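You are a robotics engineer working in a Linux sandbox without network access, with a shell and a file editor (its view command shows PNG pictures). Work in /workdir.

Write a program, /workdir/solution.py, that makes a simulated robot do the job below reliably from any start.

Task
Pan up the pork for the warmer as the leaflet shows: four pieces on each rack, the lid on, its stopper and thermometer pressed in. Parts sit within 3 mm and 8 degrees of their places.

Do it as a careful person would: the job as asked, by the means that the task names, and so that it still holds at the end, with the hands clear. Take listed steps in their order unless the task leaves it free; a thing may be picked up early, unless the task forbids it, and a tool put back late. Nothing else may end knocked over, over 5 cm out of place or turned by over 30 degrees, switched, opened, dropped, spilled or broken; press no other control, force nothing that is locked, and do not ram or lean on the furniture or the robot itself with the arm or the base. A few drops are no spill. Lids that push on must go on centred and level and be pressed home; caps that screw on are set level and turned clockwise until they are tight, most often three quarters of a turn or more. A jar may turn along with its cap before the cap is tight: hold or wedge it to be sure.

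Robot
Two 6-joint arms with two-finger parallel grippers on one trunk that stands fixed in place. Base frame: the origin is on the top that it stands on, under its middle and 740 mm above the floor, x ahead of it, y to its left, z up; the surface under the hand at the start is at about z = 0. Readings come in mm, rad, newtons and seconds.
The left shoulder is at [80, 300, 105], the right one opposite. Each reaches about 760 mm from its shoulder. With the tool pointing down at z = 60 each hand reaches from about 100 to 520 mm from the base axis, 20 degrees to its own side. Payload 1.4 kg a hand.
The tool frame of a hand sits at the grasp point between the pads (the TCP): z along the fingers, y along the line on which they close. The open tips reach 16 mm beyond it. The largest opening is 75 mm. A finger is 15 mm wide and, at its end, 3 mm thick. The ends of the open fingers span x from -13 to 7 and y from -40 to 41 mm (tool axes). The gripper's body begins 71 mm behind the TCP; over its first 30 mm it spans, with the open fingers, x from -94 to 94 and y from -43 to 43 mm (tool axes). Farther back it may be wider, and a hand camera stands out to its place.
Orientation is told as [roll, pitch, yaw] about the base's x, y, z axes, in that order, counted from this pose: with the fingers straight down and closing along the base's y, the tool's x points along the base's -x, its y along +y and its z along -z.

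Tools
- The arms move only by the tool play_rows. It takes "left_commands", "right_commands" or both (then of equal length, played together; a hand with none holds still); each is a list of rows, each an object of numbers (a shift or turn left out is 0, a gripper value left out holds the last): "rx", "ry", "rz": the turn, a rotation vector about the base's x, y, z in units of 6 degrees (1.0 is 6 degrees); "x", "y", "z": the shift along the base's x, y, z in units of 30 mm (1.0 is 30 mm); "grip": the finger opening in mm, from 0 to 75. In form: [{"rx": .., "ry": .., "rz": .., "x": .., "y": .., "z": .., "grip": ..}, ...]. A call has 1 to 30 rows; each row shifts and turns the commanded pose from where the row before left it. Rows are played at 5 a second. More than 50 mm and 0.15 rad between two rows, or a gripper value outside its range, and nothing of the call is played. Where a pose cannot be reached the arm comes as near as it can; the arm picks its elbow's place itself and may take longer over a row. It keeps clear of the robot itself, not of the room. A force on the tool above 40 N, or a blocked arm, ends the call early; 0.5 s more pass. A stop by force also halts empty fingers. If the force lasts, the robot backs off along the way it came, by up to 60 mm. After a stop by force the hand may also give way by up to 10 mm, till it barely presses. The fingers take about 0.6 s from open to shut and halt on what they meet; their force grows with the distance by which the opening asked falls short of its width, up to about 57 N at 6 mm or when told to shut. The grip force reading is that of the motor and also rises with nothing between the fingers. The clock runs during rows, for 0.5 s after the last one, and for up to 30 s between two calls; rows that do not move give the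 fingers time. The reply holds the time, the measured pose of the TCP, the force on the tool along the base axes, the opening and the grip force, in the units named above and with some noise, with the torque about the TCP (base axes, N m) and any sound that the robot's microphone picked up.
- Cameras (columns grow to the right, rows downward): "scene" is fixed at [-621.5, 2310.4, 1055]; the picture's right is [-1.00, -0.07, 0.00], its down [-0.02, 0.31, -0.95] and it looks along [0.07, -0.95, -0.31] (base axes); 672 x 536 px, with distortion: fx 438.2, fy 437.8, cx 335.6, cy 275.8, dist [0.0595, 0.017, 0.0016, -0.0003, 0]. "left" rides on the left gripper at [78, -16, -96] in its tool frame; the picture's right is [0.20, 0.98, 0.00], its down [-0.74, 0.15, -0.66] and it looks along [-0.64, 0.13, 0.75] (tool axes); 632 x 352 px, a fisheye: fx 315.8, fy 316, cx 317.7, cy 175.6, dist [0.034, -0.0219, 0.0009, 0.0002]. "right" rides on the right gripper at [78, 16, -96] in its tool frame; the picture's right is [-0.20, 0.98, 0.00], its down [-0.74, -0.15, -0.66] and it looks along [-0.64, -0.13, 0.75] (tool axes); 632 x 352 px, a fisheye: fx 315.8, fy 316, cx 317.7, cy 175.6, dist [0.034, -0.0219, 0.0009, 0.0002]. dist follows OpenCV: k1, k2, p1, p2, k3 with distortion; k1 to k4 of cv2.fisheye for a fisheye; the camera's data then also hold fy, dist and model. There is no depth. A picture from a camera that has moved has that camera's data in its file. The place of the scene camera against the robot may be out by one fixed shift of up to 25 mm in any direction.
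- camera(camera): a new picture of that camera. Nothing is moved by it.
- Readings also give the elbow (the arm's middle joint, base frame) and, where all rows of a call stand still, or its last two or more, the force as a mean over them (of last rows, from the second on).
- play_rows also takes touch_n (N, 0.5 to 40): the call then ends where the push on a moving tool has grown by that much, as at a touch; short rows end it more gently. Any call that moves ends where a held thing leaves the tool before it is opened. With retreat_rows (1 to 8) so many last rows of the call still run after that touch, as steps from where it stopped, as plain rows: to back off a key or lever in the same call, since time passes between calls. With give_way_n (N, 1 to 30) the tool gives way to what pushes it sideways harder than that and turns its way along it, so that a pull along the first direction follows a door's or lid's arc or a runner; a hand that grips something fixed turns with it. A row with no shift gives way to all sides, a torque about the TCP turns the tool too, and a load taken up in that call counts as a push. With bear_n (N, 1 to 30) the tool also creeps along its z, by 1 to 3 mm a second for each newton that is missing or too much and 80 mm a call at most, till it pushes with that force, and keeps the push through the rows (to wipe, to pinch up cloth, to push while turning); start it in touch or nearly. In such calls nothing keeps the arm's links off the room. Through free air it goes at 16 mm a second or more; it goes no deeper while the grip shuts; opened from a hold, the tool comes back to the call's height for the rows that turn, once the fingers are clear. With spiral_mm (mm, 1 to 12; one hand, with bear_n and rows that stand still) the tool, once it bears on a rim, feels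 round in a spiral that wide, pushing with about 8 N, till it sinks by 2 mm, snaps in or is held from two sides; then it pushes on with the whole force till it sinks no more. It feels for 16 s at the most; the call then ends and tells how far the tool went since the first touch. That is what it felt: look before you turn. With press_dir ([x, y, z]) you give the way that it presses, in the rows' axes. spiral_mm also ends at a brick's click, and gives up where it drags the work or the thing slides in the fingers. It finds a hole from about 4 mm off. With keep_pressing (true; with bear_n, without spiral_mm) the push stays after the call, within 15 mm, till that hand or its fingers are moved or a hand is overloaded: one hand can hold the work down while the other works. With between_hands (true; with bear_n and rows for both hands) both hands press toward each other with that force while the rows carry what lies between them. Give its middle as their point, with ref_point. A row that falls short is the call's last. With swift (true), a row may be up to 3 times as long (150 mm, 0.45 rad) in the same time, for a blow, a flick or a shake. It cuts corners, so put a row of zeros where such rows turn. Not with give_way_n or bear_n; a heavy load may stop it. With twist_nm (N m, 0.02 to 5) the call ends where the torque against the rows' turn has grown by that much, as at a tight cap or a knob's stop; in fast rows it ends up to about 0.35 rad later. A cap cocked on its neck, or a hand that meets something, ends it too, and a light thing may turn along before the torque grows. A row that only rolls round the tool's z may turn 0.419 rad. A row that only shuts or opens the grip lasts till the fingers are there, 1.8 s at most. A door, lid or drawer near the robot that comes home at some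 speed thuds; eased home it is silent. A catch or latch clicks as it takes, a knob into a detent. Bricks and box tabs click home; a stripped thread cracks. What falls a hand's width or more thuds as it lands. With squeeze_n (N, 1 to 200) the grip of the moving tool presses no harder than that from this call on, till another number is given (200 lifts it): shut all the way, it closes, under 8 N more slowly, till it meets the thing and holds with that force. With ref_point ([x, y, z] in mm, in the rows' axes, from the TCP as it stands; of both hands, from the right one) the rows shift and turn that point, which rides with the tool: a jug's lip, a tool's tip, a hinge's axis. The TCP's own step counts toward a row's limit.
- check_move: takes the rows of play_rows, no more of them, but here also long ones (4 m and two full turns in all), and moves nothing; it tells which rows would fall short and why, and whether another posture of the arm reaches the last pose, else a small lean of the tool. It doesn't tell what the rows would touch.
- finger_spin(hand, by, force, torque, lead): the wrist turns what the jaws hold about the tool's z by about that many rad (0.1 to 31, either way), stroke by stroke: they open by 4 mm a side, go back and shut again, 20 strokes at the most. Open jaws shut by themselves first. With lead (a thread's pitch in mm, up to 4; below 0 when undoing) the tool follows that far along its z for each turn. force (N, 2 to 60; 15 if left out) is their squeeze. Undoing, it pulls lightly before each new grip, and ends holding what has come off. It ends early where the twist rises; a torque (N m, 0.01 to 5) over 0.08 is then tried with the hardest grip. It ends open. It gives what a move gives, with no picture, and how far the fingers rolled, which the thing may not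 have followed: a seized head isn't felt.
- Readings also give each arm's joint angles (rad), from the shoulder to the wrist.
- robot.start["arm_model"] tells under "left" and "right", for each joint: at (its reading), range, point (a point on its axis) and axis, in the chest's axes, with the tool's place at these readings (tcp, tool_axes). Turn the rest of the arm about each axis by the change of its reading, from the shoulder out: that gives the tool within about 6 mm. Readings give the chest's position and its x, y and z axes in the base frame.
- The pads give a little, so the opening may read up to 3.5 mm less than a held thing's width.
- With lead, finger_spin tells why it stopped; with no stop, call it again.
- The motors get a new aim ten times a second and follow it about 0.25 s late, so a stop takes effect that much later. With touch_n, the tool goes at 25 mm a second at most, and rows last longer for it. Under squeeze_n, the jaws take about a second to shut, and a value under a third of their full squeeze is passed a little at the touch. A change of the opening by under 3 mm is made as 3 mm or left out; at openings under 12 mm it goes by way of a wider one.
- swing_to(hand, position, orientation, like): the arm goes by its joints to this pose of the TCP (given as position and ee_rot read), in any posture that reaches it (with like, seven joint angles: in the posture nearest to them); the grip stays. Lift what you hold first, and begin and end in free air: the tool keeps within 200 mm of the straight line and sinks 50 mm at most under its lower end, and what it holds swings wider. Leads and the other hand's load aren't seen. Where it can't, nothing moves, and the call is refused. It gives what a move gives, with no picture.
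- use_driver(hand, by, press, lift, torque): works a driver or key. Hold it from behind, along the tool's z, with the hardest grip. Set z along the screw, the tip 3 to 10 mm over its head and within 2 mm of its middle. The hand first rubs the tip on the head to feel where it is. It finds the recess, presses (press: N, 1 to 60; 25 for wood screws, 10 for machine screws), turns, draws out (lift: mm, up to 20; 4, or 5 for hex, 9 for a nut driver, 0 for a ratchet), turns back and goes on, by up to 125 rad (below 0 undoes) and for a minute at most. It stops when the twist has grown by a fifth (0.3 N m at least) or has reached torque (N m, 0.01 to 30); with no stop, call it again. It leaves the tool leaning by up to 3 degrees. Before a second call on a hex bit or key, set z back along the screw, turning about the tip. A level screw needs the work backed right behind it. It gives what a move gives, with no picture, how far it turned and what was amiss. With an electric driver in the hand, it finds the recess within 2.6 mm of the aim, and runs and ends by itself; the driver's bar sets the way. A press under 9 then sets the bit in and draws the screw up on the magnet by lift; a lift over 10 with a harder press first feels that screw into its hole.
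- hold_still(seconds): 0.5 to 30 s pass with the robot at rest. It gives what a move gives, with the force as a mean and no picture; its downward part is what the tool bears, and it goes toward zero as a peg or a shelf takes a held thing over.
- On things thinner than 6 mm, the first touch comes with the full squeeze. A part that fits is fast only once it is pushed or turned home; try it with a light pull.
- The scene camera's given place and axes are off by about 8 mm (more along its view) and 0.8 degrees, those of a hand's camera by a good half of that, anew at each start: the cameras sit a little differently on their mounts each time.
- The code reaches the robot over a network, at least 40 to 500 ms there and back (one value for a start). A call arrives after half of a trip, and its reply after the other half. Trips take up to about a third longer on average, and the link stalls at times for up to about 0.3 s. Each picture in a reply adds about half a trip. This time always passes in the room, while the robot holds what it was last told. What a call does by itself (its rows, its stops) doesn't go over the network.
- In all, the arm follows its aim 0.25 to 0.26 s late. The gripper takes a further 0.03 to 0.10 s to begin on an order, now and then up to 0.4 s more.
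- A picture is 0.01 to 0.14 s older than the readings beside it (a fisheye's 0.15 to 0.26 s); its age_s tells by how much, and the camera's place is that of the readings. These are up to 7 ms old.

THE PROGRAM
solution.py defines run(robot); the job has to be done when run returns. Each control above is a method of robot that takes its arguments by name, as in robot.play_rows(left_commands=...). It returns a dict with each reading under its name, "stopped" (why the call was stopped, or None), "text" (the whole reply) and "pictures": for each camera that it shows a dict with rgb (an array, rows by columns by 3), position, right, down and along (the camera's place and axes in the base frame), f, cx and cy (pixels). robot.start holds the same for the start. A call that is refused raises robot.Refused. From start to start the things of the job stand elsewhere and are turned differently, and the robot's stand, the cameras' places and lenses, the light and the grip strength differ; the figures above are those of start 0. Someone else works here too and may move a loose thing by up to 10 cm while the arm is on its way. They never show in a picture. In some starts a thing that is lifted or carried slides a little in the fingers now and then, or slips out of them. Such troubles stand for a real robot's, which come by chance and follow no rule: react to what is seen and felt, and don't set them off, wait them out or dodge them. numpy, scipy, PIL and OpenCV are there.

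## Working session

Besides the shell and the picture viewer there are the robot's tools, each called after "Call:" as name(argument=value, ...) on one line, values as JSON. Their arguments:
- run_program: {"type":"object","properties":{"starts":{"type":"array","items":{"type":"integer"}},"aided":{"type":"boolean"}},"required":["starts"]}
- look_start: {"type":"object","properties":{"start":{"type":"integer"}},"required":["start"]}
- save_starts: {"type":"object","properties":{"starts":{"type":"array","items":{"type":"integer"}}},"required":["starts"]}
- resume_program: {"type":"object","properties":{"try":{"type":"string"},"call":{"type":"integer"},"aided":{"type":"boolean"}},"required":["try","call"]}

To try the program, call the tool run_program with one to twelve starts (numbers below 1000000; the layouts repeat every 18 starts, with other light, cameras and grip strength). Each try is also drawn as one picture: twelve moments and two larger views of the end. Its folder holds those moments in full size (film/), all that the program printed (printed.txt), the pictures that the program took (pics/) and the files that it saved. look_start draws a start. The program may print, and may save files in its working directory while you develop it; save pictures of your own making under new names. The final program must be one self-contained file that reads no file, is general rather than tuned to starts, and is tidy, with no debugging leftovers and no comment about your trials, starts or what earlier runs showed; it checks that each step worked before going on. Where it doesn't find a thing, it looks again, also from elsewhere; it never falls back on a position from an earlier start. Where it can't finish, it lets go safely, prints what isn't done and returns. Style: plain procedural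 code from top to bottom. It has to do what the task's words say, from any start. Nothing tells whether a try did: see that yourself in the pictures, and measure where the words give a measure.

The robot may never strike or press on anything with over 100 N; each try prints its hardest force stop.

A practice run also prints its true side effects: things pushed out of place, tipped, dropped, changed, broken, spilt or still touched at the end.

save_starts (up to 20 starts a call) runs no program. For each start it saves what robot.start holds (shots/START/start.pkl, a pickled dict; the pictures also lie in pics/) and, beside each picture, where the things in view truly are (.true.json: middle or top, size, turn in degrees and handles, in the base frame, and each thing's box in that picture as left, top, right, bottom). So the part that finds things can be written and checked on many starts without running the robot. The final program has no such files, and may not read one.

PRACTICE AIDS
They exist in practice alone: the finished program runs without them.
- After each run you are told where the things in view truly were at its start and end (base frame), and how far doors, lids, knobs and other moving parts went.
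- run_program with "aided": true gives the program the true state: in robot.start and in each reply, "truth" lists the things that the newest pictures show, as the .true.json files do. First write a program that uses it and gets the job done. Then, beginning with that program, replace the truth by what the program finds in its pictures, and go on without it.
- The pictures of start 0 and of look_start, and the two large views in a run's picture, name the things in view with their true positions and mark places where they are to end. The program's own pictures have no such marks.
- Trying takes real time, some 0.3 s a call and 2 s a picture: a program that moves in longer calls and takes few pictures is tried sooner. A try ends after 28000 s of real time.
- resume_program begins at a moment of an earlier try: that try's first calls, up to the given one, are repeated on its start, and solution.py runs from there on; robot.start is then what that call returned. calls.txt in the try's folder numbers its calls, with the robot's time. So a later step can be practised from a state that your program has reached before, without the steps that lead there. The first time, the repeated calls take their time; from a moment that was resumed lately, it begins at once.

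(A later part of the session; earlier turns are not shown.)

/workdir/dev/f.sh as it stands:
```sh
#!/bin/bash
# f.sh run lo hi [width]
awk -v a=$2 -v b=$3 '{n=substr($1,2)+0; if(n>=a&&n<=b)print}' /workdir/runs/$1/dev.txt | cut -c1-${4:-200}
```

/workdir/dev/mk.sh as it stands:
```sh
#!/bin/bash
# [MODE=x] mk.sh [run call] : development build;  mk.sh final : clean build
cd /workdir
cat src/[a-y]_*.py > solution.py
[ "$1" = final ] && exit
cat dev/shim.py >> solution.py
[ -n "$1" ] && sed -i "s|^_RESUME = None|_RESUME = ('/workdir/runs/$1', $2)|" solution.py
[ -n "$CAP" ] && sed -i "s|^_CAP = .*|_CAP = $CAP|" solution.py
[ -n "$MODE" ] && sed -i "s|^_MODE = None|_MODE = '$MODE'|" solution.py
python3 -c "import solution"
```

```bash
cd /workdir; grep -E "PLAN|PLACED|PRINT|TEXT|FOLLOW|INSPECT|CLEARING|DROP|END|grip|held" runs/030_start219/dev.txt | cut -c1-200 | head -40; for s in 209 211 213 215 218; do echo == $s; grep -E "PLAN|PRINT setback|DROP" runs/028_start$s/dev.txt | cut -c1-150; done
```

```text
[4 409s] INSPECT thermometer 16 no truth => err [-2.1 -1.   2.2] yaw -0.0 tilt 179/180
[4 409s] PLAN right thermometer 16 [747. -92.  40.] -> [ 106. -173.   25.] RELAY cost 21.0 lean 58 tilt -1 true 180 cpu 12
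[6 421s]   FOLLOW thermometer 16 False [0. 0. 0.] err [-2.1 -1.   2.2] yaw -0.0 tilt 179/180
[6 421s] PRINT setback: the thermometer is not seen before the hand
[7 423s]   grip (24,) 24.2 0.0
[11 430s] INSPECT thermometer 16 err [-2.1 -1.   2.2] yaw -0.0 tilt 179/180 => err [-0.6 -2.6  2.5] yaw -0.0 tilt 180/180
[11 430s] PLAN right thermometer 16 [748. -94.  40.] -> [  98. -126.   16.] RELAY cost 21.5 lean 57 tilt -0 true 180 cpu 19
[13 441s]   FOLLOW thermometer 16 False [0. 0. 0.] err [-0.6 -2.6  2.5] yaw -0.0 tilt 180/180
[13 441s] PRINT setback: the thermometer is not seen before the hand
[14 442s]   grip (24,) 24.2 0.1
[18 449s] INSPECT thermometer 16 err [-0.6 -2.6  2.5] yaw -0.0 tilt 180/180 => err [-1.  -3.2  2.9] yaw -0.0 tilt 180/180
[18 449s] CLEARING thermometer 0
[18 449s] CLEARING thermometer 0
[18 449s] PLAN right thermometer 16 [748. -95.  41.] -> [  99. -108.   16.] RELAY cost 21.8 lean 60 tilt 0 true 180 cpu 31
[23 469s]   FOLLOW thermometer 16 False [0. 0. 0.] err [-1.  -3.2  2.9] yaw -0.0 tilt 180/180
[23 469s] PRINT setback: the fingers did not get round the thermometer
[24 470s]   grip (24,) 24.2 0.0
[30 480s] INSPECT thermometer 16 err [-1.  -3.2  2.9] yaw -0.0 tilt 180/180 => err [-0.1 -2.5  2. ] yaw -0.0 tilt 180/180
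[30 480s] CLEARING thermometer 0
[30 480s] CLEARING thermometer 0
[30 480s] CLEARING thermometer 0
[30 480s] CLEARING thermometer 0
[30 480s] CLEARING thermometer 0
[30 480s] PLAN right thermometer 16 [749. -94.  40.] -> [ 156. -123.   25.] RELAY cost 23.7 lean 60 tilt -0 true 180 cpu 51
[32 504s]   FOLLOW thermometer 16 False [0. 0. 0.] err [-0.1 -2.5  2. ] yaw -0.0 tilt 180/180
[32 504s] PRINT setback: the thermometer is not seen before the hand
[33 506s]   grip (24,) 24.2 0.0
[35 510s]   FOLLOW thermometer 16 False [0. 0. 0.] err [-0.1 -2.5  2. ] yaw -0.0 tilt 180/180
[39 516s] INSPECT thermometer 16 err [-0.1 -2.5  2. ] yaw -0.0 tilt 180/180 => err [-0.2 -2.1  0.4] yaw -0.0 tilt 179/180
[39 516s] PLAN right thermometer 16 [748. -94.  38.] -> [504. 103.  25.] RELAY cost 22.3 lean 58 tilt -0 true 180 cpu 59
[41 527s]   FOLLOW thermometer 16 False [0. 0. 0.] err [-0.2 -2.1  0.4] yaw -0.0 tilt 179/180
[41 527s] PRINT setback: the thermometer is not seen before the hand
[42 529s]   grip (24,) 24.2 0.0
[46 535s] INSPECT thermometer 16 err [-0.2 -2.1  0.4] yaw -0.0 tilt 179/180 => err [-0.7  0.6  1.9] yaw -0.0 tilt 179/180
[46 535s] PLAN right thermometer 16 [748. -91.  40.] -> [150. -40.  25.] RELAY cost 23.3 lean 58 tilt -1 true 180 cpu 67
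[57 559s]   grip (0, 200) 3.7 58.3
[61 570s]   held True [-0.2  0.   0.4] [0.  0.7 0. ] err [-2.   3.2  1.1] yaw -0.0 tilt 98/98
[64 572s]   held True [ 0.   0.  -0.2] [-0.1  0.   0. ] err [-0.9  3.4  2.3] yaw -0.0 tilt 97/98
[67 577s]   grip (24,) 23.7 0.0
[70 581s]   FOLLOW thermometer 16 True [ 12.7  -5.1 -22.3] err [-0.6 -3.7  1.4] yaw -0.0 tilt 56/56
== 209
[47 118s] PLAN right lid 4 [635. -51.  -0.] -> [171.  -0.  55.]  cost 1.8 lean 44 tilt -28 true 0 cpu 72
[81 185s] PLAN right stopper 15 [ 359. -211.    3.] -> [180. -71. 126.]  cost 1.5 lean 20 tilt -1 true 0 cpu 80
[93 206s] DROP stopper
[94 207s] PRINT setback: the stopper has slipped
[100 213s] PLAN right stopper 15 [ 384. -223.   16.] -> [325.  12.   8.] RELAY cost 10.8 lean 9 tilt 9 true 105 cpu 86
[127 263s] PLAN left stopper 15 [323.  15.  15.] -> [351.   5.   8.] RELAY cost 10.1 lean 46 tilt -0 true 105 cpu 96
[156 311s] PLAN left stopper 15 [352.   3.   4.] -> [178. -71. 127.]  cost 1.8 lean 35 tilt -16 true 47 cpu 100
[197 383s] PLAN right thermometer 16 [ 607. -273.    1.] -> [161.  74. 112.]  cost 1.1 lean 27 tilt -0 true 0 cpu 107
[208 404s] PRINT setback: out of the right arm's reach
[223 424s] PLAN right thermometer 16 [ 605. -260.    1.] -> [315.  44.   2.] RELAY cost 10.8 lean 25 tilt 25 true 56 cpu 115
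[228 439s] PRINT setback: the fingers did not get round the thermometer
[239 458s] PLAN right thermometer 16 [ 606. -260.    1.] -> [376. -35.   2.] RELAY cost 11.6 lean 25 tilt 24 true 56 cpu 125
[241 472s] PRINT setback: the thermometer is not seen before the hand
[246 482s] PLAN right thermometer 16 [ 605. -261.    4.] -> [161.  74. 112.]  cost 8.7 lean 33 tilt 33 true 56 cpu 130
== 211
[46 112s] PLAN left lid 4 [491. 135.   0.] -> [266. 176.  55.]  cost 0.8 lean 25 tilt 21 true 0 cpu 75
[77 171s] PLAN right stopper 15 [ 390. -296.   20.] -> [263. 249. 127.]  cost 4.1 lean 48 tilt -0 true 0 cpu 82
[88 193s] DROP stopper
[89 194s] PRINT setback: the stopper has slipped
[95 203s] PLAN right stopper 15 [ 365. -292.   19.] -> [422.  20.   0.] RELAY cost 6.0 lean 12 tilt -0 true 0 cpu 91
[121 250s] PLAN left stopper 15 [422.  20.   0.] -> [264. 249. 126.]  cost 1.5 lean 20 tilt 1 true 0 cpu 95
[161 324s] PLAN right thermometer 16 [650. -14.   1.] -> [267. 102. 111.]  cost 2.8 lean 49 tilt -2 true 0 cpu 102
[168 349s] PLAN left thermometer 16 [627.  51.  38.] -> [452. 190.  25.] RELAY cost 17.8 lean 46 tilt -0 true 180 cpu 114
[178 371s] DROP thermometer
[179 372s] PRINT setback: the thermometer has slipped
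[185 380s] PLAN right thermometer 16 [605.  63.  39.] -> [494. 118.  25.] RELAY cost 18.8 lean 46 tilt -0 true 180 cpu 123
[210 432s] PLAN left thermometer 16 [500. 101.   2.] -> [267. 102. 111.]  cost 2.8 lean 37 tilt 1 true 56 cpu 130
[217 454s] PLAN right thermometer 16 [473. 143.  21.] -> [ 100. -137.    2.] RELAY cost 12.9 lean 47 tilt -19 true 56 cpu 142
[220 476s] PRINT setback: the thermometer is not seen before the hand
[233 500s] PLAN left thermometer 16 [499. 102.   3.] -> [266. 102. 112.]  cost 2.8 lean 37 tilt 2 true 56 cpu 155
[236 516s] PRINT setback: the thermometer is not seen before the hand
[241 523s] PLAN left thermometer 16 [499. 102.   1.] -> [266. 102. 112.]  cost 3.4 lean 38 tilt -15 true 56 cpu 161
== 213
[46 120s] PLAN left lid 4 [568. 233.   0.] -> [324. 239.  55.]  cost 0.8 lean 28 tilt 28 true 0 cpu 81
[50 145s] PLAN left lid 4 [645. 208.   0.] -> [324. 239.  55.]  cost 1.0 lean 35 tilt 35 true 0 cpu 91
[79 204s] PLAN left stopper 15 [ 327. -193.   20.] -> [324. 312. 126.]  cost 1.8 lean 32 tilt 1 true 0 cpu 98
[91 226s] DROP stopper
[92 228s] PRINT setback: the stopper has slipped
[98 236s] PLAN right stopper 15 [ 362. -174.   35.] -> [ 497. -269.    8.] RELAY cost 14.1 lean 37 tilt 37 true 105 cpu 113
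[108 270s] PRINT setback: the fingers did not get round the stopper
[115 281s] PLAN right stopper 15 [ 361. -174.   34.] -> [490. 152.   8.] RELAY cost 12.8 lean 27 tilt 27 true 105 cpu 127
[148 346s] PLAN left stopper 15 [490. 152.   5.] -> [324. 312. 126.]  cost 1.6 lean 32 tilt 0 true 47 cpu 132
[188 417s] PLAN right thermometer 16 [544. -72.   7.] -> [324. 164. 112.]  cost 4.4 lean 36 tilt -3 true 0 cpu 137
[198 442s] DROP thermometer
[199 444s] PRINT setback: the thermometer has slipped
[205 452s] PLAN right thermometer 16 [503. -91.  46.] -> [497. 110.  25.] RELAY cost 21.5 lean 42 tilt -0 true 9 cpu 149
[207 467s] PRINT setback: the thermometer is not seen before the hand
[212 476s] PLAN left thermometer 16 [501. -91.   1.] -> [324. 164. 112.]  cost 2.6 lean 35 tilt -3 true 9 cpu 155
== 215
[47 124s] PLAN left lid 4 [567.  38.   0.] -> [214.  83.  55.]  cost 1.0 lean 35 tilt 28 true 0 cpu 76
[61 156s] PRINT setback: the left arm was stopped: stopped in row 5 (left hand): the held thing left the tool; the commanded pose is now the measured 
[62 157s] PRINT setback: the left arm was stopped: stopped in row 5 (left hand): the held thing left the tool; the commanded pose is now the measured 
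[66 165s] PLAN right lid 4 [485.  12.   3.] -> [212.  79.  55.]  cost 0.9 lean 30 tilt -21 true 0 cpu 83
[71 189s] PLAN left lid 4 [543.  44.   1.] -> [213.  79.  55.]  cost 1.1 lean 31 tilt 28 true 0 cpu 90
[84 220s] PRINT setback: the left arm was stopped: stopped in row 5 (left hand): the held thing left the tool; the commanded pose is now the measured 
[85 221s] PRINT setback: the left arm was stopped: stopped in row 5 (left hand): the held thing left the tool; the commanded pose is now the measured 
[89 227s] PLAN right lid 4 [484.  22.  -1.] -> [213.  79.  55.]  cost 0.9 lean 29 tilt -20 true 0 cpu 97
[126 305s] PLAN right stopper 15 [ 520. -404.    2.] -> [220. 151. 127.]  cost 1.7 lean 29 tilt 0 true 0 cpu 102
[138 324s] DROP stopper
[139 325s] PRINT setback: the stopper has slipped
[145 332s] PLAN right stopper 15 [ 543. -407.    1.] -> [220. 151. 127.]  cost 1.6 lean 26 tilt 0 true 0 cpu 104
[184 404s] PLAN right thermometer 16 [ 669. -174.    0.] -> [203.   7. 113.]  cost 2.0 lean 44 tilt 1 true 0 cpu 110
[192 421s] PRINT setback: the fingers did not get round the thermometer
[199 433s] PLAN right thermometer 16 [ 668. -173.    1.] -> [203.   7. 113.]  cost 2.2 lean 43 tilt 1 true 0 cpu 115
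[212 456s] DROP thermometer
[213 457s] PRINT setback: the thermometer has slipped
[219 466s] PLAN right thermometer 16 [ 664. -160.    2.] -> [203.   6. 113.]  cost 3.2 lean 50 tilt 2 true 0 cpu 120
== 218
[47 121s] PLAN left lid 4 [534. 225.   0.] -> [223. 233.  55.]  cost 1.4 lean 46 tilt 42 true 0 cpu 144
[79 201s] PLAN right stopper 15 [511.  35.   0.] -> [419. 129.   0.] RELAY cost 7.2 lean 28 tilt -2 true 0 cpu 154
[88 225s] PRINT setback: out of the right arm's reach
[102 244s] PLAN right stopper 15 [510.  34.   2.] -> [384. 176.   0.] RELAY cost 7.4 lean 28 tilt 1 true 0 cpu 159
[116 268s] PRINT setback: out of the right arm's reach
[119 272s] PRINT setback: out of the right arm's reach
[124 278s] PRINT setback: out of the right arm's reach
[145 304s] PLAN left lid 4 [223. 232.  56.] -> [226. 235.  55.]  cost 3.3 lean 45 tilt 41 true 0 cpu 160
[172 359s] PLAN left stopper 15 [377. 129.   2.] -> [225. 309. 127.]  cost 6.4 lean 23 tilt 1 true 0 cpu 176
[185 397s] PRINT setback: the left arm was stopped: stopped in row 25 (left hand): the held thing left the tool; the commanded pose is now the measure
[186 398s] PRINT setback: the left arm was stopped: stopped in row 25 (left hand): the held thing left the tool; the commanded pose is now the measure
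[192 406s] PLAN left stopper 15 [241. 306. 136.] -> [475. 136.   0.] RELAY cost 12.5 lean 35 tilt 22 true 45 cpu 184
[218 452s] PLAN left stopper 15 [475. 135.  -0.] -> [225. 310. 126.]  cost 7.5 lean 28 tilt -0 true 0 cpu 199
[255 522s] PLAN right thermometer 16 [ 565. -146.    2.] -> [227. 163. 112.]  cost 1.3 lean 30 tilt 1 true 0 cpu 206
[264 540s] PRINT setback: out of the right arm's reach
[279 560s] PLAN right thermometer 16 [ 564. -146.    3.] -> [227. 163. 112.]  cost 1.2 lean 28 tilt 0 true 0 cpu 212
```

```bash
cd /workdir; dev/f.sh 028_start218 77 146 | cut -c1-200; dev/f.sh 028_start218 255 266 | cut -c1-200; grep -c "arm's reach" runs/02[4-8]*/dev.txt | grep -v ":0"
```

```text
[77 199s]   look sto:1.0/0.98/4 the:1.0/0.38/3 hol:0.7/0.81/9 | stopper True err [ 3.  -0.7 -0.2] yaw 0.0 tilt 1/0
[79 201s]   look gra:0.3/0.77/6 sto:1.0/0.86/0 hol:0.8/0.64/6 | stopper True err [ 2.7 -0.8 -0.2] yaw 0.0 tilt 1/0
[79 201s]   REST stopper err [ 3.  -0.8 -0.3] yaw 0.0 tilt 2/0
[79 201s] INSPECT stopper 15 err [ 2.3 -0.5  0.2] yaw 0.0 tilt 1/0 => err [ 3.  -0.8 -0.3] yaw 0.0 tilt 2/0
[79 201s] PLAN right stopper 15 [511.  35.   0.] -> [419. 129.   0.] RELAY cost 7.2 lean 28 tilt -2 true 0 cpu 154
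[82 217s]   look sto:0.6/0.94/4 the!:0.5/0.35/4 pan:0.2/0.43/4 hol:0.5/0.71/5 | stopper True err [ 3.4 -1.3 -0.5] yaw 0.0 tilt 1/0
[85 221s]   look sto:0.4/0.87/1 hol:0.5/0.79/9 | None
[85 221s]   settle 0  [0.1 0.2 0.7] [0.1 0.2 0.7] 0.1 deg None
[86 222s]   grip (0, 200) 15.2 53.7
[88 225s] PRINT setback: out of the right arm's reach
[88 225s] RECOVER <run_path>.Setback: out of the right arm's reach
[90 228s]   settle 1  [ 0.  0. 12.] [-0.9 -0.8 -8.1] 1.1 deg [1.4, 0.2, -0.3]
[91 229s]   settle 1  [ 0.  0. 12.] [0.3 0.1 1.8] 0.3 deg [1.5, 1.4, 0.8]
[92 230s]   settle 1  [ 0.  0. 12.] [-0.4 -0.4 -0.1] 0.1 deg [0.4, 1.0, -0.4]
[95 234s]   settle 3 BLOCKED [ 0.  0. 12.] [ 0.1 -0.  11.8] 1.0 deg [-1.0, -1.2, -1.2]
[96 235s]   grip (31,) 31.4 0.0
[100 242s]   look sto:1.0/0.96/0 hol:0.5/0.78/2 | stopper True err [ 4.  -1.9  2.2] yaw 0.0 tilt 0/0
[102 244s]   look sto:1.0/0.75/1 hol!:0.4/0.31/3 | stopper True err [ 3.9 -1.8  0.9] yaw 0.0 tilt 1/0
[102 244s]   REST stopper err [ 4.  -1.9  1. ] yaw 0.0 tilt 1/0
[102 244s] INSPECT stopper 15 err [ 2.7 -2.5 -0.8] yaw 0.0 tilt 0/0 => err [ 4.  -1.9  1. ] yaw 0.0 tilt 1/0
[102 244s] PLAN right stopper 15 [510.  34.   2.] -> [384. 176.   0.] RELAY cost 7.4 lean 28 tilt 1 true 0 cpu 159
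[104 252s]   look sto:0.5/0.93/0 the!:0.9/0.34/2 hol:0.7/0.71/5 | stopper True err [ 4.1 -2.1  1.1] yaw 0.0 tilt 0/0
[107 257s]   look sto:0.4/0.94/4 hol:0.5/0.68/9 | None
[111 262s]   settle 4  [-0.4 -2.2  1.5] [-1.3  0.7 -1.2] 0.3 deg [-0.9, -0.8, 0.4]
[112 263s]   grip (0, 200) 15.2 54.2
[116 268s]   held True [-3.1 -0.6  0.3] [ 0.6 -4.3 -0.5] err [ 6.5 -1.6  1.7] yaw 0.0 tilt 4/3
[116 268s]   look  | None
[116 268s] PRINT setback: out of the right arm's reach
[119 272s]   held True [ 0. -0.  0.] [ 0.1  0.1 -0. ] err [3.7 0.4 1.3] yaw 0.0 tilt 6/3
[119 272s]   look  | None
[119 272s]   settle 0  [-1.9  0.3 -1.2] [-1.9  0.3 -1.2] 0.8 deg None
[119 272s] PRINT setback: out of the right arm's reach
[123 276s]   held True [0.  0.  0.1] [-0.  -0.1  0.1] err [5.8 0.3 1. ] yaw 0.0 tilt 6/2
[123 276s]   look hol:0.5/0.58/15 | None
[124 278s]   settle 1  [-3.3  0.  -7.5] [0.5 0.6 0.9] 0.1 deg [0.4, -0.9, -0.1]
[124 278s] PRINT setback: out of the right arm's reach
[128 284s]   held True [ 1.  -0.1 -0.4] [ 0.1  2.2 -0.1] err [ 3.9 -3.4 -0.6] yaw 0.0 tilt 2/5
[128 284s]   look lid!:0.5/0.13/6 pan:0.2/0.63/11 | None
[129 285s]   settle 1  [ 2.8 -1.7 -3.1] [-0.7  1.2 -0.9] 0.8 deg [0.5, 0.9, 0.4]
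[131 287s]   held True [-0.4  0.   0.1] [-0.1 -0.9  0. ] err [ 4.2 -3.   2.8] yaw 0.0 tilt 1/3
[131 287s]   look lid!:0.5/0.09/5 pan:0.3/0.55/3 | None
[134 290s]   settle 3  [-1.9  0.7  1.4] [ 0.4 -0.8 -0.5] 0.2 deg [-2.8, -3.7, -0.4]
[141 299s]   settle 6 BLOCKED [1.1 0.3 2.1] [0.7 1.9 3.4] 0.1 deg [2.0, 1.7, 3.6]
[142 300s]   grip (31,) 31.4 0.0
[145 304s]   look lid!:0.7/0.31/18 sto:1.0/0.84/1 pan:0.2/0.64/3 hol:0.2/0.84/1 | stopper True err [ 6.4 -2.3  0.5] yaw 0.0 tilt 0/0
[145 304s] PLAN left lid 4 [223. 232.  56.] -> [226. 235.  55.]  cost 3.3 lean 45 tilt 41 true 0 cpu 160
[255 522s]   look the:1.0/0.67/5 hol:0.3/0.74/1 | thermometer True err [ 3.9 -1.3  1.7] yaw 0.0 tilt 3/0
[255 522s]   REST thermometer err [ 4.  -1.4  1.7] yaw 0.0 tilt 3/0
[255 522s] INSPECT thermometer 16 no truth => err [ 4.  -1.4  1.7] yaw 0.0 tilt 3/0
[255 522s] PLAN right thermometer 16 [ 565. -146.    2.] -> [227. 163. 112.]  cost 1.3 lean 30 tilt 1 true 0 cpu 206
[257 530s]   look the:1.0/0.63/2 | thermometer True err [ 4.  -1.3  1.8] yaw 0.0 tilt 2/0
[260 534s]   look the:1.0/0.50/3 | None
[261 535s]   settle 1  [ 0.9 -0.4  2.7] [-0.3  0.4 -2.2] 0.4 deg [1.1, 0.9, 0.3]
[262 537s]   grip (0, 200) 40.3 54.3
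[264 540s] PRINT setback: out of the right arm's reach
[264 540s] RECOVER <run_path>.Setback: out of the right arm's reach
runs/028_start209/dev.txt:2
runs/028_start210/dev.txt:2
runs/028_start212/dev.txt:4
runs/028_start216/dev.txt:2
runs/028_start218/dev.txt:7
```

```bash
cd /workdir; sed -n '/^def links/,$p' src/a_base.py
```

```text
def links(hand, joints):
    """Frames of the six links and of the tool, for one set of joint angles or a stack of them."""
    side, q = SIDE[hand], np.moveaxis(np.asarray(joints, float), -1, 0)
    frames = [mount(hand) @ turn(2, -side * q[0])]
    for step in (shift(20) @ turn(1, q[1]), shift(z=UPPER_ARM) @ turn(1, q[2]),
                 shift(-60, 0, 245) @ turn(1, q[3]), shift(z=74) @ turn(0, side * (np.pi / 2 - q[4])),
                 turn(2, -side * q[5]), shift(*TCP_FROM_WRIST)):
        frames.append(frames[-1] @ step)
    return np.stack(frames, -3)


def solve_joints(hand, tool):
    """Joint angles for tool poses; NaN where the wrist is out of reach."""
    side = SIDE[hand]
    wrist = tool[..., :3, 3] - tool[..., :3, :3] @ TCP_FROM_WRIST - mount(hand)[:3, 3]
    azimuth = np.arctan2(wrist[..., 1], wrist[..., 0])
    local = turn(2, -azimuth) @ tool
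    pitch = np.arctan2(local[..., 0, 2], local[..., 2, 2]) % (2 * np.pi)
    swing = np.arcsin(np.clip(-local[..., 1, 2], -1, 1))
    rest = turn(0, -swing) @ turn(1, -pitch) @ local
    out = np.hypot(wrist[..., 0], wrist[..., 1]) - 20 - 74 * np.sin(pitch)
    rise = wrist[..., 2] - 74 * np.cos(pitch)
    cosine = (out ** 2 + rise ** 2 - UPPER_ARM ** 2 - FOREARM ** 2) / (2 * UPPER_ARM * FOREARM)
    bend = np.arccos(np.where(np.abs(cosine) < 1, cosine, np.nan))
    shoulder = np.arctan2(out, rise) - np.arctan2(FOREARM * np.sin(bend), UPPER_ARM + FOREARM * np.cos(bend))
    elbow = bend + ELBOW_BEND
    return np.stack([-side * azimuth, shoulder, elbow, pitch - shoulder - elbow, np.pi / 2 - side * swing,
                     -side * np.arctan2(rest[..., 1, 0], rest[..., 0, 0])], -1)


def joint_room(joints):
    """Angle left to the nearest joint limit; negative where there is no solution."""
    return np.nan_to_num(np.minimum(joints - JOINT_LOW, JOINT_HIGH - joints).min(-1), nan=-1.0)


def joint_axes(hand, frames):
    side = SIDE[hand]
    return np.stack([frames[..., link, :3, axis] * sign for link, (axis, sign) in
                     enumerate([(2, -side), (1, 1), (1, 1), (1, 1), (0, -side), (2, -side)])], -2)


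def weight_torques(hand, frames, load=0.0):
    """Torque in N m that the arm's own weight and a load in kg put on each joint."""
    origins = frames[..., :3, 3]
    along = frames[..., 6, :3, 2]
    masses = [(1, 1.47, (origins[..., 1, :] + origins[..., 2, :]) / 2),
              (2, 0.98, (origins[..., 2, :] + origins[..., 3, :]) / 2),
              (3, 0.46, (origins[..., 3, :] + origins[..., 4, :]) / 2),
              (4, 0.35, origins[..., 4, :] + 10 * along),
              (5, 0.60, origins[..., 4, :] + 80 * along), (5, load, origins[..., 6, :])]
    axes, torques = joint_axes(hand, frames), np.zeros(frames.shape[:-3] + (6,))
    for link, mass, centre in masses:
        lever = centre[..., None, :] - origins[..., :link + 1, :]
        torques[..., :link + 1] += 9.81e-3 * mass * (lever[..., 0] * axes[..., :link + 1, 1]
                                                     - lever[..., 1] * axes[..., :link + 1, 0])
    return torques


# ------------------------------------------------------------------ cameras

FOCAL, CENTRE = np.array([315.8, 316.0]), np.array([317.7, 175.6])
DISTORTION = (0.034, -0.0219, 0.0009, 0.0002)
WIDTH, HEIGHT = 632, 352


def camera_mount(hand):
    side = SIDE[hand]
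    axes = [[0.2028 * side, 0.9792, 0], [-0.7386, 0.1529 * side, -0.6566], [-0.643, 0.1332 * side, 0.7542]]
    pose = shift(78, -16.2 * side, -96.3)
    pose[:3, :3] = Rotation.from_matrix(np.transpose(axes)).as_matrix()
    return pose


def project(points):
    """Pixels of points given in the frame of a hand camera."""
    radius = np.hypot(points[..., 0], points[..., 1]) + 1e-9
    angle = np.minimum(np.arctan2(radius, points[..., 2]), 1.5)
    bent = angle * np.polyval(DISTORTION[::-1] + (1.0,), angle ** 2)
    return CENTRE + FOCAL * points[..., :2] * (bent / radius)[..., None]
```

```bash
cd /workdir; for s in 210 212 216; do grep -B2 "PRINT setback: out of" runs/028_start$s/dev.txt | cut -c1-140; done; awk 'length>120' src/*.py; CAP=2700 dev/mk.sh; grep -n "^_RESUME\|^_MODE\|^_CAP" solution.py
```

```text
[84 199s]   settle 0  [-0.6  0.2 -0.1] [-0.6  0.2 -0.1] 0.2 deg None
[85 201s]   grip (0, 200) 15.2 52.1
[87 204s] PRINT setback: out of the left arm's reach
[82 205s]   settle 1  [-2.1 -0.8  0.1] [-0.1 -0.9  0.8] 0.1 deg [-1.2, 1.0, -0.5]
[83 206s]   grip (0, 200) 15.2 53.8
[85 210s] PRINT setback: out of the left arm's reach
--
[146 320s]   settle 3  [ 0.7 -1.5  0.7] [-0.4 -0.7  2.1] 0.2 deg [-1.2, 0.6, -0.8]
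[147 321s]   grip (0, 200) 40.0 53.9
[149 325s] PRINT setback: out of the left arm's reach
[136 285s]   settle 0  [-0.   0.3 -0.6] [-0.   0.3 -0.6] 0.2 deg None
[137 287s]   grip (0, 200) 40.1 57.0
[139 290s] PRINT setback: out of the left arm's reach
2311:_RESUME = None
2312:_MODE = None
2313:_CAP = 2700
```

Call:
run_program(starts=[221,222,223,224,225,226,227,228,229,230,231,232], aided=true)

```text
start 221: the program ran to its end; ended at 1289 s after 770 calls; force stops 0; side effects: none; picture: runs/031_start221/film.png
truly, at the start (base frame, mm): small roaster pan middle [317.0, 250.0, 30.0], turned -90.0 degrees; low pan rack middle [105.0, 583.0, 21.0], turned -137.0 degrees; tall pan rack middle [425.0, 565.0, 47.0], turned -88.0 degrees; pork piece middle [181.0, 221.0, 20.0], turned -94.0 degrees; pork piece middle [179.0, -59.0, 30.0], turned 9.0 degrees; pork piece middle [185.0, -155.0, 29.0], turned -132.0 degrees; pork piece middle [250.0, -289.0, 20.0], turned 176.0 degrees; pork piece middle [394.0, 19.0, 38.0], turned -113.0 degrees; pork piece middle [448.0, -157.0, 38.0], turned 103.0 degrees; pork piece middle [275.0, 37.0, 38.0], turned 175.0 degrees; pork piece middle [538.0, -198.0, 20.0], turned -87.0 degrees; domed pan lid middle [542.0, 253.0, 57.0], turned -90.0 degrees; vent stopper middle [379.0, -218.0, 33.0], turned 10.0 degrees; pan thermometer middle [544.0, 45.0, 19.0], turned -158.0 degrees; cooling grate middle [342.0, -100.0, 9.0], turned -90.0 degrees; leaflet middle [660.0, 642.0, 133.0], turned -88.0 degrees
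truly, at the end (base frame, mm): small roaster pan middle [317.0, 250.0, 30.0], turned -90.0 degrees; domed pan lid middle [318.0, 248.0, 112.0], turned -90.0 degrees; vent stopper middle [318.0, 322.0, 140.0], turned 61.0 degrees; pan thermometer middle [319.0, 175.0, 131.0], turned -158.0 degrees

start 222: the program ran to its end; ended at 1317 s after 836 calls; force stops 0; side effects: none; picture: runs/031_start222/film.png
truly, at the start (base frame, mm): small roaster pan middle [285.0, 257.0, 30.0], turned -78.0 degrees; low pan rack middle [230.0, 601.0, 21.0], turned 87.0 degrees; tall pan rack middle [427.0, 618.0, 47.0], turned -85.0 degrees; pork piece middle [167.0, 22.0, 27.0], turned 28.0 degrees; pork piece middle [286.0, -150.0, 38.0], turned -106.0 degrees; pork piece middle [574.0, -187.0, 20.0], turned -111.0 degrees; pork piece middle [219.0, -304.0, 22.0], turned -19.0 degrees; pork piece middle [410.0, 14.0, 38.0], turned -3.0 degrees; pork piece middle [410.0, -62.0, 38.0], turned 4.0 degrees; pork piece middle [445.0, -293.0, 20.0], turned 11.0 degrees; pork piece middle [427.0, -190.0, 38.0], turned 133.0 degrees; domed pan lid middle [567.0, 234.0, 57.0], turned -88.0 degrees; vent stopper middle [605.0, -57.0, 15.0], turned 28.0 degrees; pan thermometer middle [613.0, 30.0, 19.0], turned -106.0 degrees; cooling grate middle [342.0, -100.0, 9.0], turned -90.0 degrees; leaflet middle [648.0, 646.0, 133.0], turned -92.0 degrees
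truly, at the end (base frame, mm): small roaster pan middle [285.0, 257.0, 30.0], turned -78.0 degrees; domed pan lid middle [287.0, 256.0, 112.0], turned -77.0 degrees; pan thermometer middle [304.0, 184.0, 131.0], turned -153.0 degrees

start 223: the program ran to its end; ended at 1621 s after 808 calls; force stops 0; side effects: none; picture: runs/031_start223/film.png
truly, at the start (base frame, mm): small roaster pan middle [328.0, 248.0, 30.0], turned -90.0 degrees; low pan rack middle [150.0, 534.0, 21.0], turned -24.0 degrees; tall pan rack middle [462.0, 580.0, 47.0], turned 85.0 degrees; pork piece middle [174.0, 61.0, 20.0], turned -106.0 degrees; pork piece middle [233.0, -293.0, 20.0], turned 174.0 degrees; pork piece middle [573.0, -158.0, 20.0], turned -176.0 degrees; pork piece middle [274.0, -214.0, 38.0], turned -2.0 degrees; pork piece middle [525.0, 64.0, 22.0], turned 1.0 degrees; pork piece middle [410.0, -62.0, 38.0], turned 4.0 degrees; pork piece middle [237.0, -109.0, 38.0], turned -138.0 degrees; pork piece middle [459.0, -186.0, 38.0], turned 51.0 degrees; domed pan lid middle [613.0, 174.0, 57.0], turned 1.0 degrees; vent stopper middle [588.0, -56.0, 15.0], turned -167.0 degrees; pan thermometer middle [327.0, -293.0, 19.0], turned -173.0 degrees; cooling grate middle [342.0, -100.0, 9.0], turned -90.0 degrees; leaflet middle [661.0, 640.0, 133.0], turned -90.0 degrees
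truly, at the end (base frame, mm): small roaster pan middle [328.0, 248.0, 30.0], turned -90.0 degrees; domed pan lid middle [329.0, 249.0, 112.0], turned 90.0 degrees; pan thermometer middle [329.0, 322.0, 131.0], turned 120.0 degrees

start 224: the program ran to its end; ended at 1491 s after 758 calls; force stops 0; side effects: none; picture: runs/031_start224/film.png
truly, at the start (base frame, mm): small roaster pan middle [294.0, 256.0, 30.0], turned -90.0 degrees; low pan rack middle [164.0, 559.0, 21.0], turned 23.0 degrees; tall pan rack middle [429.0, 578.0, 47.0], turned -92.0 degrees; pork piece middle [274.0, 14.0, 38.0], turned 3.0 degrees; pork piece middle [274.0, -138.0, 38.0], turned 2.0 degrees; pork piece middle [262.0, -281.0, 20.0], turned 178.0 degrees; pork piece middle [610.0, 9.0, 20.0], turned 72.0 degrees; pork piece middle [444.0, -63.0, 38.0], turned 58.0 degrees; pork piece middle [436.0, -309.0, 20.0], turned 93.0 degrees; pork piece middle [420.0, -164.0, 38.0], turned -177.0 degrees; domed pan lid middle [587.0, 206.0, 57.0], turned -9.0 degrees; vent stopper middle [597.0, -90.0, 15.0], turned 36.0 degrees; pan thermometer middle [573.0, -183.0, 19.0], turned -170.0 degrees; cooling grate middle [342.0, -100.0, 9.0], turned -90.0 degrees; leaflet middle [642.0, 607.0, 133.0], turned -95.0 degrees
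truly, at the end (base frame, mm): small roaster pan middle [294.0, 256.0, 30.0], turned -90.0 degrees; domed pan lid middle [294.0, 255.0, 112.0], turned -90.0 degrees; vent stopper middle [294.0, 328.0, 140.0], turned -154.0 degrees; pan thermometer middle [294.0, 181.0, 131.0], turned -81.0 degrees

start 225: the program ran to its end; ended at 1290 s after 789 calls; force stops 0; side effects: none; picture: runs/031_start225/film.png
truly, at the start (base frame, mm): small roaster pan middle [199.0, 43.0, 30.0], turned 88.0 degrees; low pan rack middle [189.0, 378.0, 21.0], turned -91.0 degrees; tall pan rack middle [466.0, 420.0, 47.0], turned -84.0 degrees; pork piece middle [256.0, -197.0, 38.0], turned -10.0 degrees; pork piece middle [227.0, -321.0, 38.0], turned -10.0 degrees; pork piece middle [555.0, -407.0, 20.0], turned 35.0 degrees; pork piece middle [191.0, -505.0, 22.0], turned 171.0 degrees; pork piece middle [368.0, -72.0, 20.0], turned 66.0 degrees; pork piece middle [370.0, -302.0, 38.0], turned -9.0 degrees; pork piece middle [353.0, -376.0, 38.0], turned -13.0 degrees; pork piece middle [335.0, -450.0, 38.0], turned -10.0 degrees; domed pan lid middle [614.0, 27.0, 57.0], turned -178.0 degrees; vent stopper middle [418.0, 113.0, 15.0], turned 156.0 degrees; pan thermometer middle [555.0, -314.0, 19.0], turned 123.0 degrees; cooling grate middle [295.0, -324.0, 9.0], turned -103.0 degrees; leaflet middle [668.0, 446.0, 133.0], turned -90.0 degrees
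truly, at the end (base frame, mm): small roaster pan middle [199.0, 43.0, 30.0], turned 88.0 degrees; domed pan lid middle [198.0, 41.0, 112.0], turned 89.0 degrees; vent stopper middle [196.0, -32.0, 140.0], turned 41.0 degrees; pan thermometer middle [200.0, 115.0, 131.0], turned -119.0 degrees; cooling grate middle [295.0, -324.0, 9.0], turned -103.0 degrees

start 226: the program ran to its end; ended at 1339 s after 725 calls; force stops 0; side effects: none; picture: runs/031_start226/film.png
truly, at the start (base frame, mm): small roaster pan middle [243.0, 173.0, 30.0], turned 93.0 degrees; low pan rack middle [118.0, 561.0, 21.0], turned -135.0 degrees; tall pan rack middle [437.0, 485.0, 47.0], turned -90.0 degrees; pork piece middle [531.0, -279.0, 20.0], turned 155.0 degrees; pork piece middle [303.0, -409.0, 20.0], turned -45.0 degrees; pork piece middle [164.0, -228.0, 24.0], turned 56.0 degrees; pork piece middle [410.0, -86.0, 38.0], turned -3.0 degrees; pork piece middle [410.0, -162.0, 38.0], turned 4.0 degrees; pork piece middle [387.0, -274.0, 38.0], turned -91.0 degrees; pork piece middle [429.0, -393.0, 20.0], turned 43.0 degrees; domed pan lid middle [560.0, 108.0, 57.0], turned 15.0 degrees; vent stopper middle [630.0, -116.0, 15.0], turned -165.0 degrees; pan thermometer middle [616.0, -177.0, 19.0], turned 132.0 degrees; cooling grate middle [342.0, -200.0, 9.0], turned -90.0 degrees; leaflet middle [636.0, 493.0, 133.0], turned -93.0 degrees
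truly, at the end (base frame, mm): small roaster pan middle [243.0, 173.0, 30.0], turned 93.0 degrees; pork piece middle [238.0, 278.0, 85.0], turned 2.0 degrees; pork piece middle [238.0, 278.0, 33.0], turned 2.0 degrees; domed pan lid middle [243.0, 172.0, 112.0], turned -87.0 degrees; vent stopper middle [713.0, -106.0, 12.0], turned -11.0 degrees; pan thermometer middle [616.0, -177.0, 19.0], turned 132.0 degrees
not done: stopper on the lid
not done: thermometer on the lid

start 227: the program ran to its end; ended at 1295 s after 712 calls; force stops 0; side effects: none; picture: runs/031_start227/film.png
truly, at the start (base frame, mm): small roaster pan middle [175.0, -4.0, 30.0], turned 96.0 degrees; low pan rack middle [227.0, 361.0, 21.0], turned -82.0 degrees; tall pan rack middle [446.0, 297.0, 47.0], turned -84.0 degrees; pork piece middle [285.0, -607.0, 20.0], turned -32.0 degrees; pork piece middle [194.0, -258.0, 32.0], turned 10.0 degrees; pork piece middle [600.0, -453.0, 20.0], turned -122.0 degrees; pork piece middle [274.0, -514.0, 38.0], turned -2.0 degrees; pork piece middle [410.0, -286.0, 38.0], turned -3.0 degrees; pork piece middle [257.0, -371.0, 38.0], turned 177.0 degrees; pork piece middle [453.0, -161.0, 20.0], turned -126.0 degrees; pork piece middle [456.0, -587.0, 29.0], turned -89.0 degrees; domed pan lid middle [637.0, -63.0, 57.0], turned 77.0 degrees; vent stopper middle [359.0, -217.0, 15.0], turned -55.0 degrees; pan thermometer middle [605.0, -285.0, 19.0], turned 43.0 degrees; cooling grate middle [342.0, -400.0, 9.0], turned -90.0 degrees; leaflet middle [655.0, 344.0, 133.0], turned -90.0 degrees
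truly, at the end (base frame, mm): small roaster pan middle [175.0, -4.0, 30.0], turned 96.0 degrees; domed pan lid middle [174.0, -3.0, 112.0], turned 96.0 degrees; vent stopper middle [181.0, -76.0, 140.0], turned -98.0 degrees; pan thermometer middle [166.0, 70.0, 131.0], turned 169.0 degrees; cooling grate middle [342.0, -400.0, 9.0], turned -90.0 degrees

start 228: the program ran to its end; ended at 1590 s after 1032 calls; force stops 0; side effects: none; picture: runs/031_start228/film.png
truly, at the start (base frame, mm): small roaster pan middle [270.0, 257.0, 30.0], turned 80.0 degrees; low pan rack middle [140.0, 576.0, 21.0], turned 26.0 degrees; tall pan rack middle [437.0, 585.0, 47.0], turned -90.0 degrees; pork piece middle [196.0, 32.0, 33.0], turned 2.0 degrees; pork piece middle [154.0, -178.0, 22.0], turned -103.0 degrees; pork piece middle [521.0, -269.0, 22.0], turned 66.0 degrees; pork piece middle [410.0, 14.0, 38.0], turned -3.0 degrees; pork piece middle [410.0, -62.0, 38.0], turned 4.0 degrees; pork piece middle [360.0, -166.0, 38.0], turned 175.0 degrees; pork piece middle [345.0, -310.0, 20.0], turned 82.0 degrees; domed pan lid middle [567.0, 236.0, 57.0], turned -98.0 degrees; vent stopper middle [576.0, 15.0, 15.0], turned -24.0 degrees; pan thermometer middle [614.0, -78.0, 19.0], turned 57.0 degrees; cooling grate middle [342.0, -100.0, 9.0], turned -90.0 degrees; leaflet middle [645.0, 640.0, 133.0], turned -95.0 degrees
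truly, at the end (base frame, mm): small roaster pan middle [270.0, 257.0, 30.0], turned 80.0 degrees; domed pan lid middle [267.0, 257.0, 112.0], turned -99.0 degrees; vent stopper middle [279.0, 329.0, 140.0], turned -13.0 degrees; pan thermometer middle [256.0, 184.0, 131.0], turned 145.0 degrees

start 229: the program ran to its end; ended at 1244 s after 762 calls; force stops 1, the hardest at 40 N; side effects: none; picture: runs/031_start229/film.png
truly, at the start (base frame, mm): small roaster pan middle [272.0, 167.0, 30.0], turned -89.0 degrees; low pan rack middle [94.0, 482.0, 21.0], turned 161.0 degrees; tall pan rack middle [386.0, 520.0, 47.0], turned -87.0 degrees; pork piece middle [208.0, -63.0, 38.0], turned 6.0 degrees; pork piece middle [130.0, 104.0, 20.0], turned 102.0 degrees; pork piece middle [236.0, -184.0, 38.0], turned 21.0 degrees; pork piece middle [370.0, -162.0, 38.0], turned 0.0 degrees; pork piece middle [375.0, -72.0, 38.0], turned -178.0 degrees; pork piece middle [487.0, -251.0, 20.0], turned 167.0 degrees; pork piece middle [383.0, -397.0, 20.0], turned 176.0 degrees; pork piece middle [326.0, -296.0, 38.0], turned -108.0 degrees; domed pan lid middle [497.0, 126.0, 57.0], turned -90.0 degrees; vent stopper middle [395.0, -304.0, 33.0], turned -90.0 degrees; pan thermometer middle [654.0, -22.0, 19.0], turned 39.0 degrees; cooling grate middle [292.0, -200.0, 9.0], turned -90.0 degrees; leaflet middle [596.0, 536.0, 133.0], turned -90.0 degrees
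truly, at the end (base frame, mm): small roaster pan middle [272.0, 167.0, 30.0], turned -89.0 degrees; domed pan lid middle [273.0, 164.0, 112.0], turned -89.0 degrees; vent stopper middle [272.0, 238.0, 140.0], turned -69.0 degrees; pan thermometer middle [275.0, 91.0, 131.0], turned 143.0 degrees

start 230: the program ran to its end; ended at 1337 s after 829 calls; force stops 0; side effects: none; picture: runs/031_start230/film.png
truly, at the start (base frame, mm): small roaster pan middle [267.0, 200.0, 30.0], turned -90.0 degrees; low pan rack middle [124.0, 498.0, 21.0], turned 14.0 degrees; tall pan rack middle [382.0, 530.0, 47.0], turned -86.0 degrees; pork piece middle [117.0, -33.0, 31.0], turned 145.0 degrees; pork piece middle [503.0, -244.0, 20.0], turned -119.0 degrees; pork piece middle [278.0, -361.0, 20.0], turned -66.0 degrees; pork piece middle [168.0, -166.0, 38.0], turned 153.0 degrees; pork piece middle [295.0, -17.0, 38.0], turned 156.0 degrees; pork piece middle [339.0, -104.0, 38.0], turned 5.0 degrees; pork piece middle [308.0, -179.0, 38.0], turned -161.0 degrees; pork piece middle [383.0, -303.0, 35.0], turned -109.0 degrees; domed pan lid middle [473.0, 188.0, 57.0], turned -91.0 degrees; vent stopper middle [580.0, -30.0, 15.0], turned -108.0 degrees; pan thermometer middle [487.0, -18.0, 26.0], turned -178.0 degrees; cooling grate middle [272.0, -143.0, 9.0], turned -89.0 degrees; leaflet middle [589.0, 580.0, 133.0], turned -92.0 degrees
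truly, at the end (base frame, mm): small roaster pan middle [267.0, 200.0, 30.0], turned -90.0 degrees; domed pan lid middle [269.0, 198.0, 112.0], turned -90.0 degrees; vent stopper middle [268.0, 271.0, 140.0], turned -77.0 degrees; pan thermometer middle [269.0, 124.0, 131.0], turned -160.0 degrees

start 231: the program ran to its end; ended at 980 s after 582 calls; force stops 0; side effects: none; picture: runs/031_start231/film.png
truly, at the start (base frame, mm): small roaster pan middle [319.0, 239.0, 30.0], turned -90.0 degrees; low pan rack middle [115.0, 566.0, 21.0], turned 30.0 degrees; tall pan rack middle [432.0, 610.0, 47.0], turned -87.0 degrees; pork piece middle [176.0, -33.0, 38.0], turned -5.0 degrees; pork piece middle [580.0, -172.0, 20.0], turned 54.0 degrees; pork piece middle [229.0, -262.0, 32.0], turned 76.0 degrees; pork piece middle [138.0, 39.0, 31.0], turned -9.0 degrees; pork piece middle [361.0, 20.0, 38.0], turned -4.0 degrees; pork piece middle [359.0, -56.0, 38.0], turned 3.0 degrees; pork piece middle [357.0, -132.0, 38.0], turned -1.0 degrees; pork piece middle [381.0, -310.0, 20.0], turned 121.0 degrees; domed pan lid middle [563.0, 234.0, 57.0], turned -93.0 degrees; vent stopper middle [322.0, -193.0, 33.0], turned 84.0 degrees; pan thermometer middle [537.0, -70.0, 23.0], turned -90.0 degrees; cooling grate middle [290.0, -92.0, 9.0], turned -91.0 degrees; leaflet middle [664.0, 640.0, 133.0], turned -90.0 degrees
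truly, at the end (base frame, mm): small roaster pan middle [318.0, 239.0, 30.0], turned -90.0 degrees; domed pan lid middle [320.0, 238.0, 112.0], turned -90.0 degrees; vent stopper middle [320.0, 311.0, 140.0], turned 154.0 degrees; pan thermometer middle [320.0, 164.0, 131.0], turned -91.0 degrees

start 232: the program ran to its end; ended at 1226 s after 686 calls; force stops 0; side effects: none; picture: runs/031_start232/film.png
truly, at the start (base frame, mm): small roaster pan middle [287.0, 252.0, 30.0], turned -89.0 degrees; low pan rack middle [186.0, 634.0, 21.0], turned 88.0 degrees; tall pan rack middle [430.0, 612.0, 47.0], turned -86.0 degrees; pork piece middle [120.0, -76.0, 20.0], turned -68.0 degrees; pork piece middle [216.0, -90.0, 38.0], turned -121.0 degrees; pork piece middle [487.0, -204.0, 20.0], turned 135.0 degrees; pork piece middle [219.0, -190.0, 38.0], turned 12.0 degrees; pork piece middle [352.0, 15.0, 38.0], turned 2.0 degrees; pork piece middle [359.0, -61.0, 38.0], turned 9.0 degrees; pork piece middle [395.0, -235.0, 38.0], turned -96.0 degrees; pork piece middle [260.0, -304.0, 22.0], turned 14.0 degrees; domed pan lid middle [594.0, 246.0, 57.0], turned 155.0 degrees; vent stopper middle [634.0, -79.0, 15.0], turned 127.0 degrees; pan thermometer middle [618.0, 14.0, 19.0], turned 59.0 degrees; cooling grate middle [295.0, -105.0, 9.0], turned -85.0 degrees; leaflet middle [640.0, 629.0, 133.0], turned -88.0 degrees
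truly, at the end (base frame, mm): small roaster pan middle [287.0, 252.0, 30.0], turned -89.0 degrees; domed pan lid middle [287.0, 251.0, 112.0], turned 91.0 degrees; vent stopper middle [288.0, 178.0, 140.0], turned -162.0 degrees; pan thermometer middle [285.0, 325.0, 131.0], turned 31.0 degrees
```

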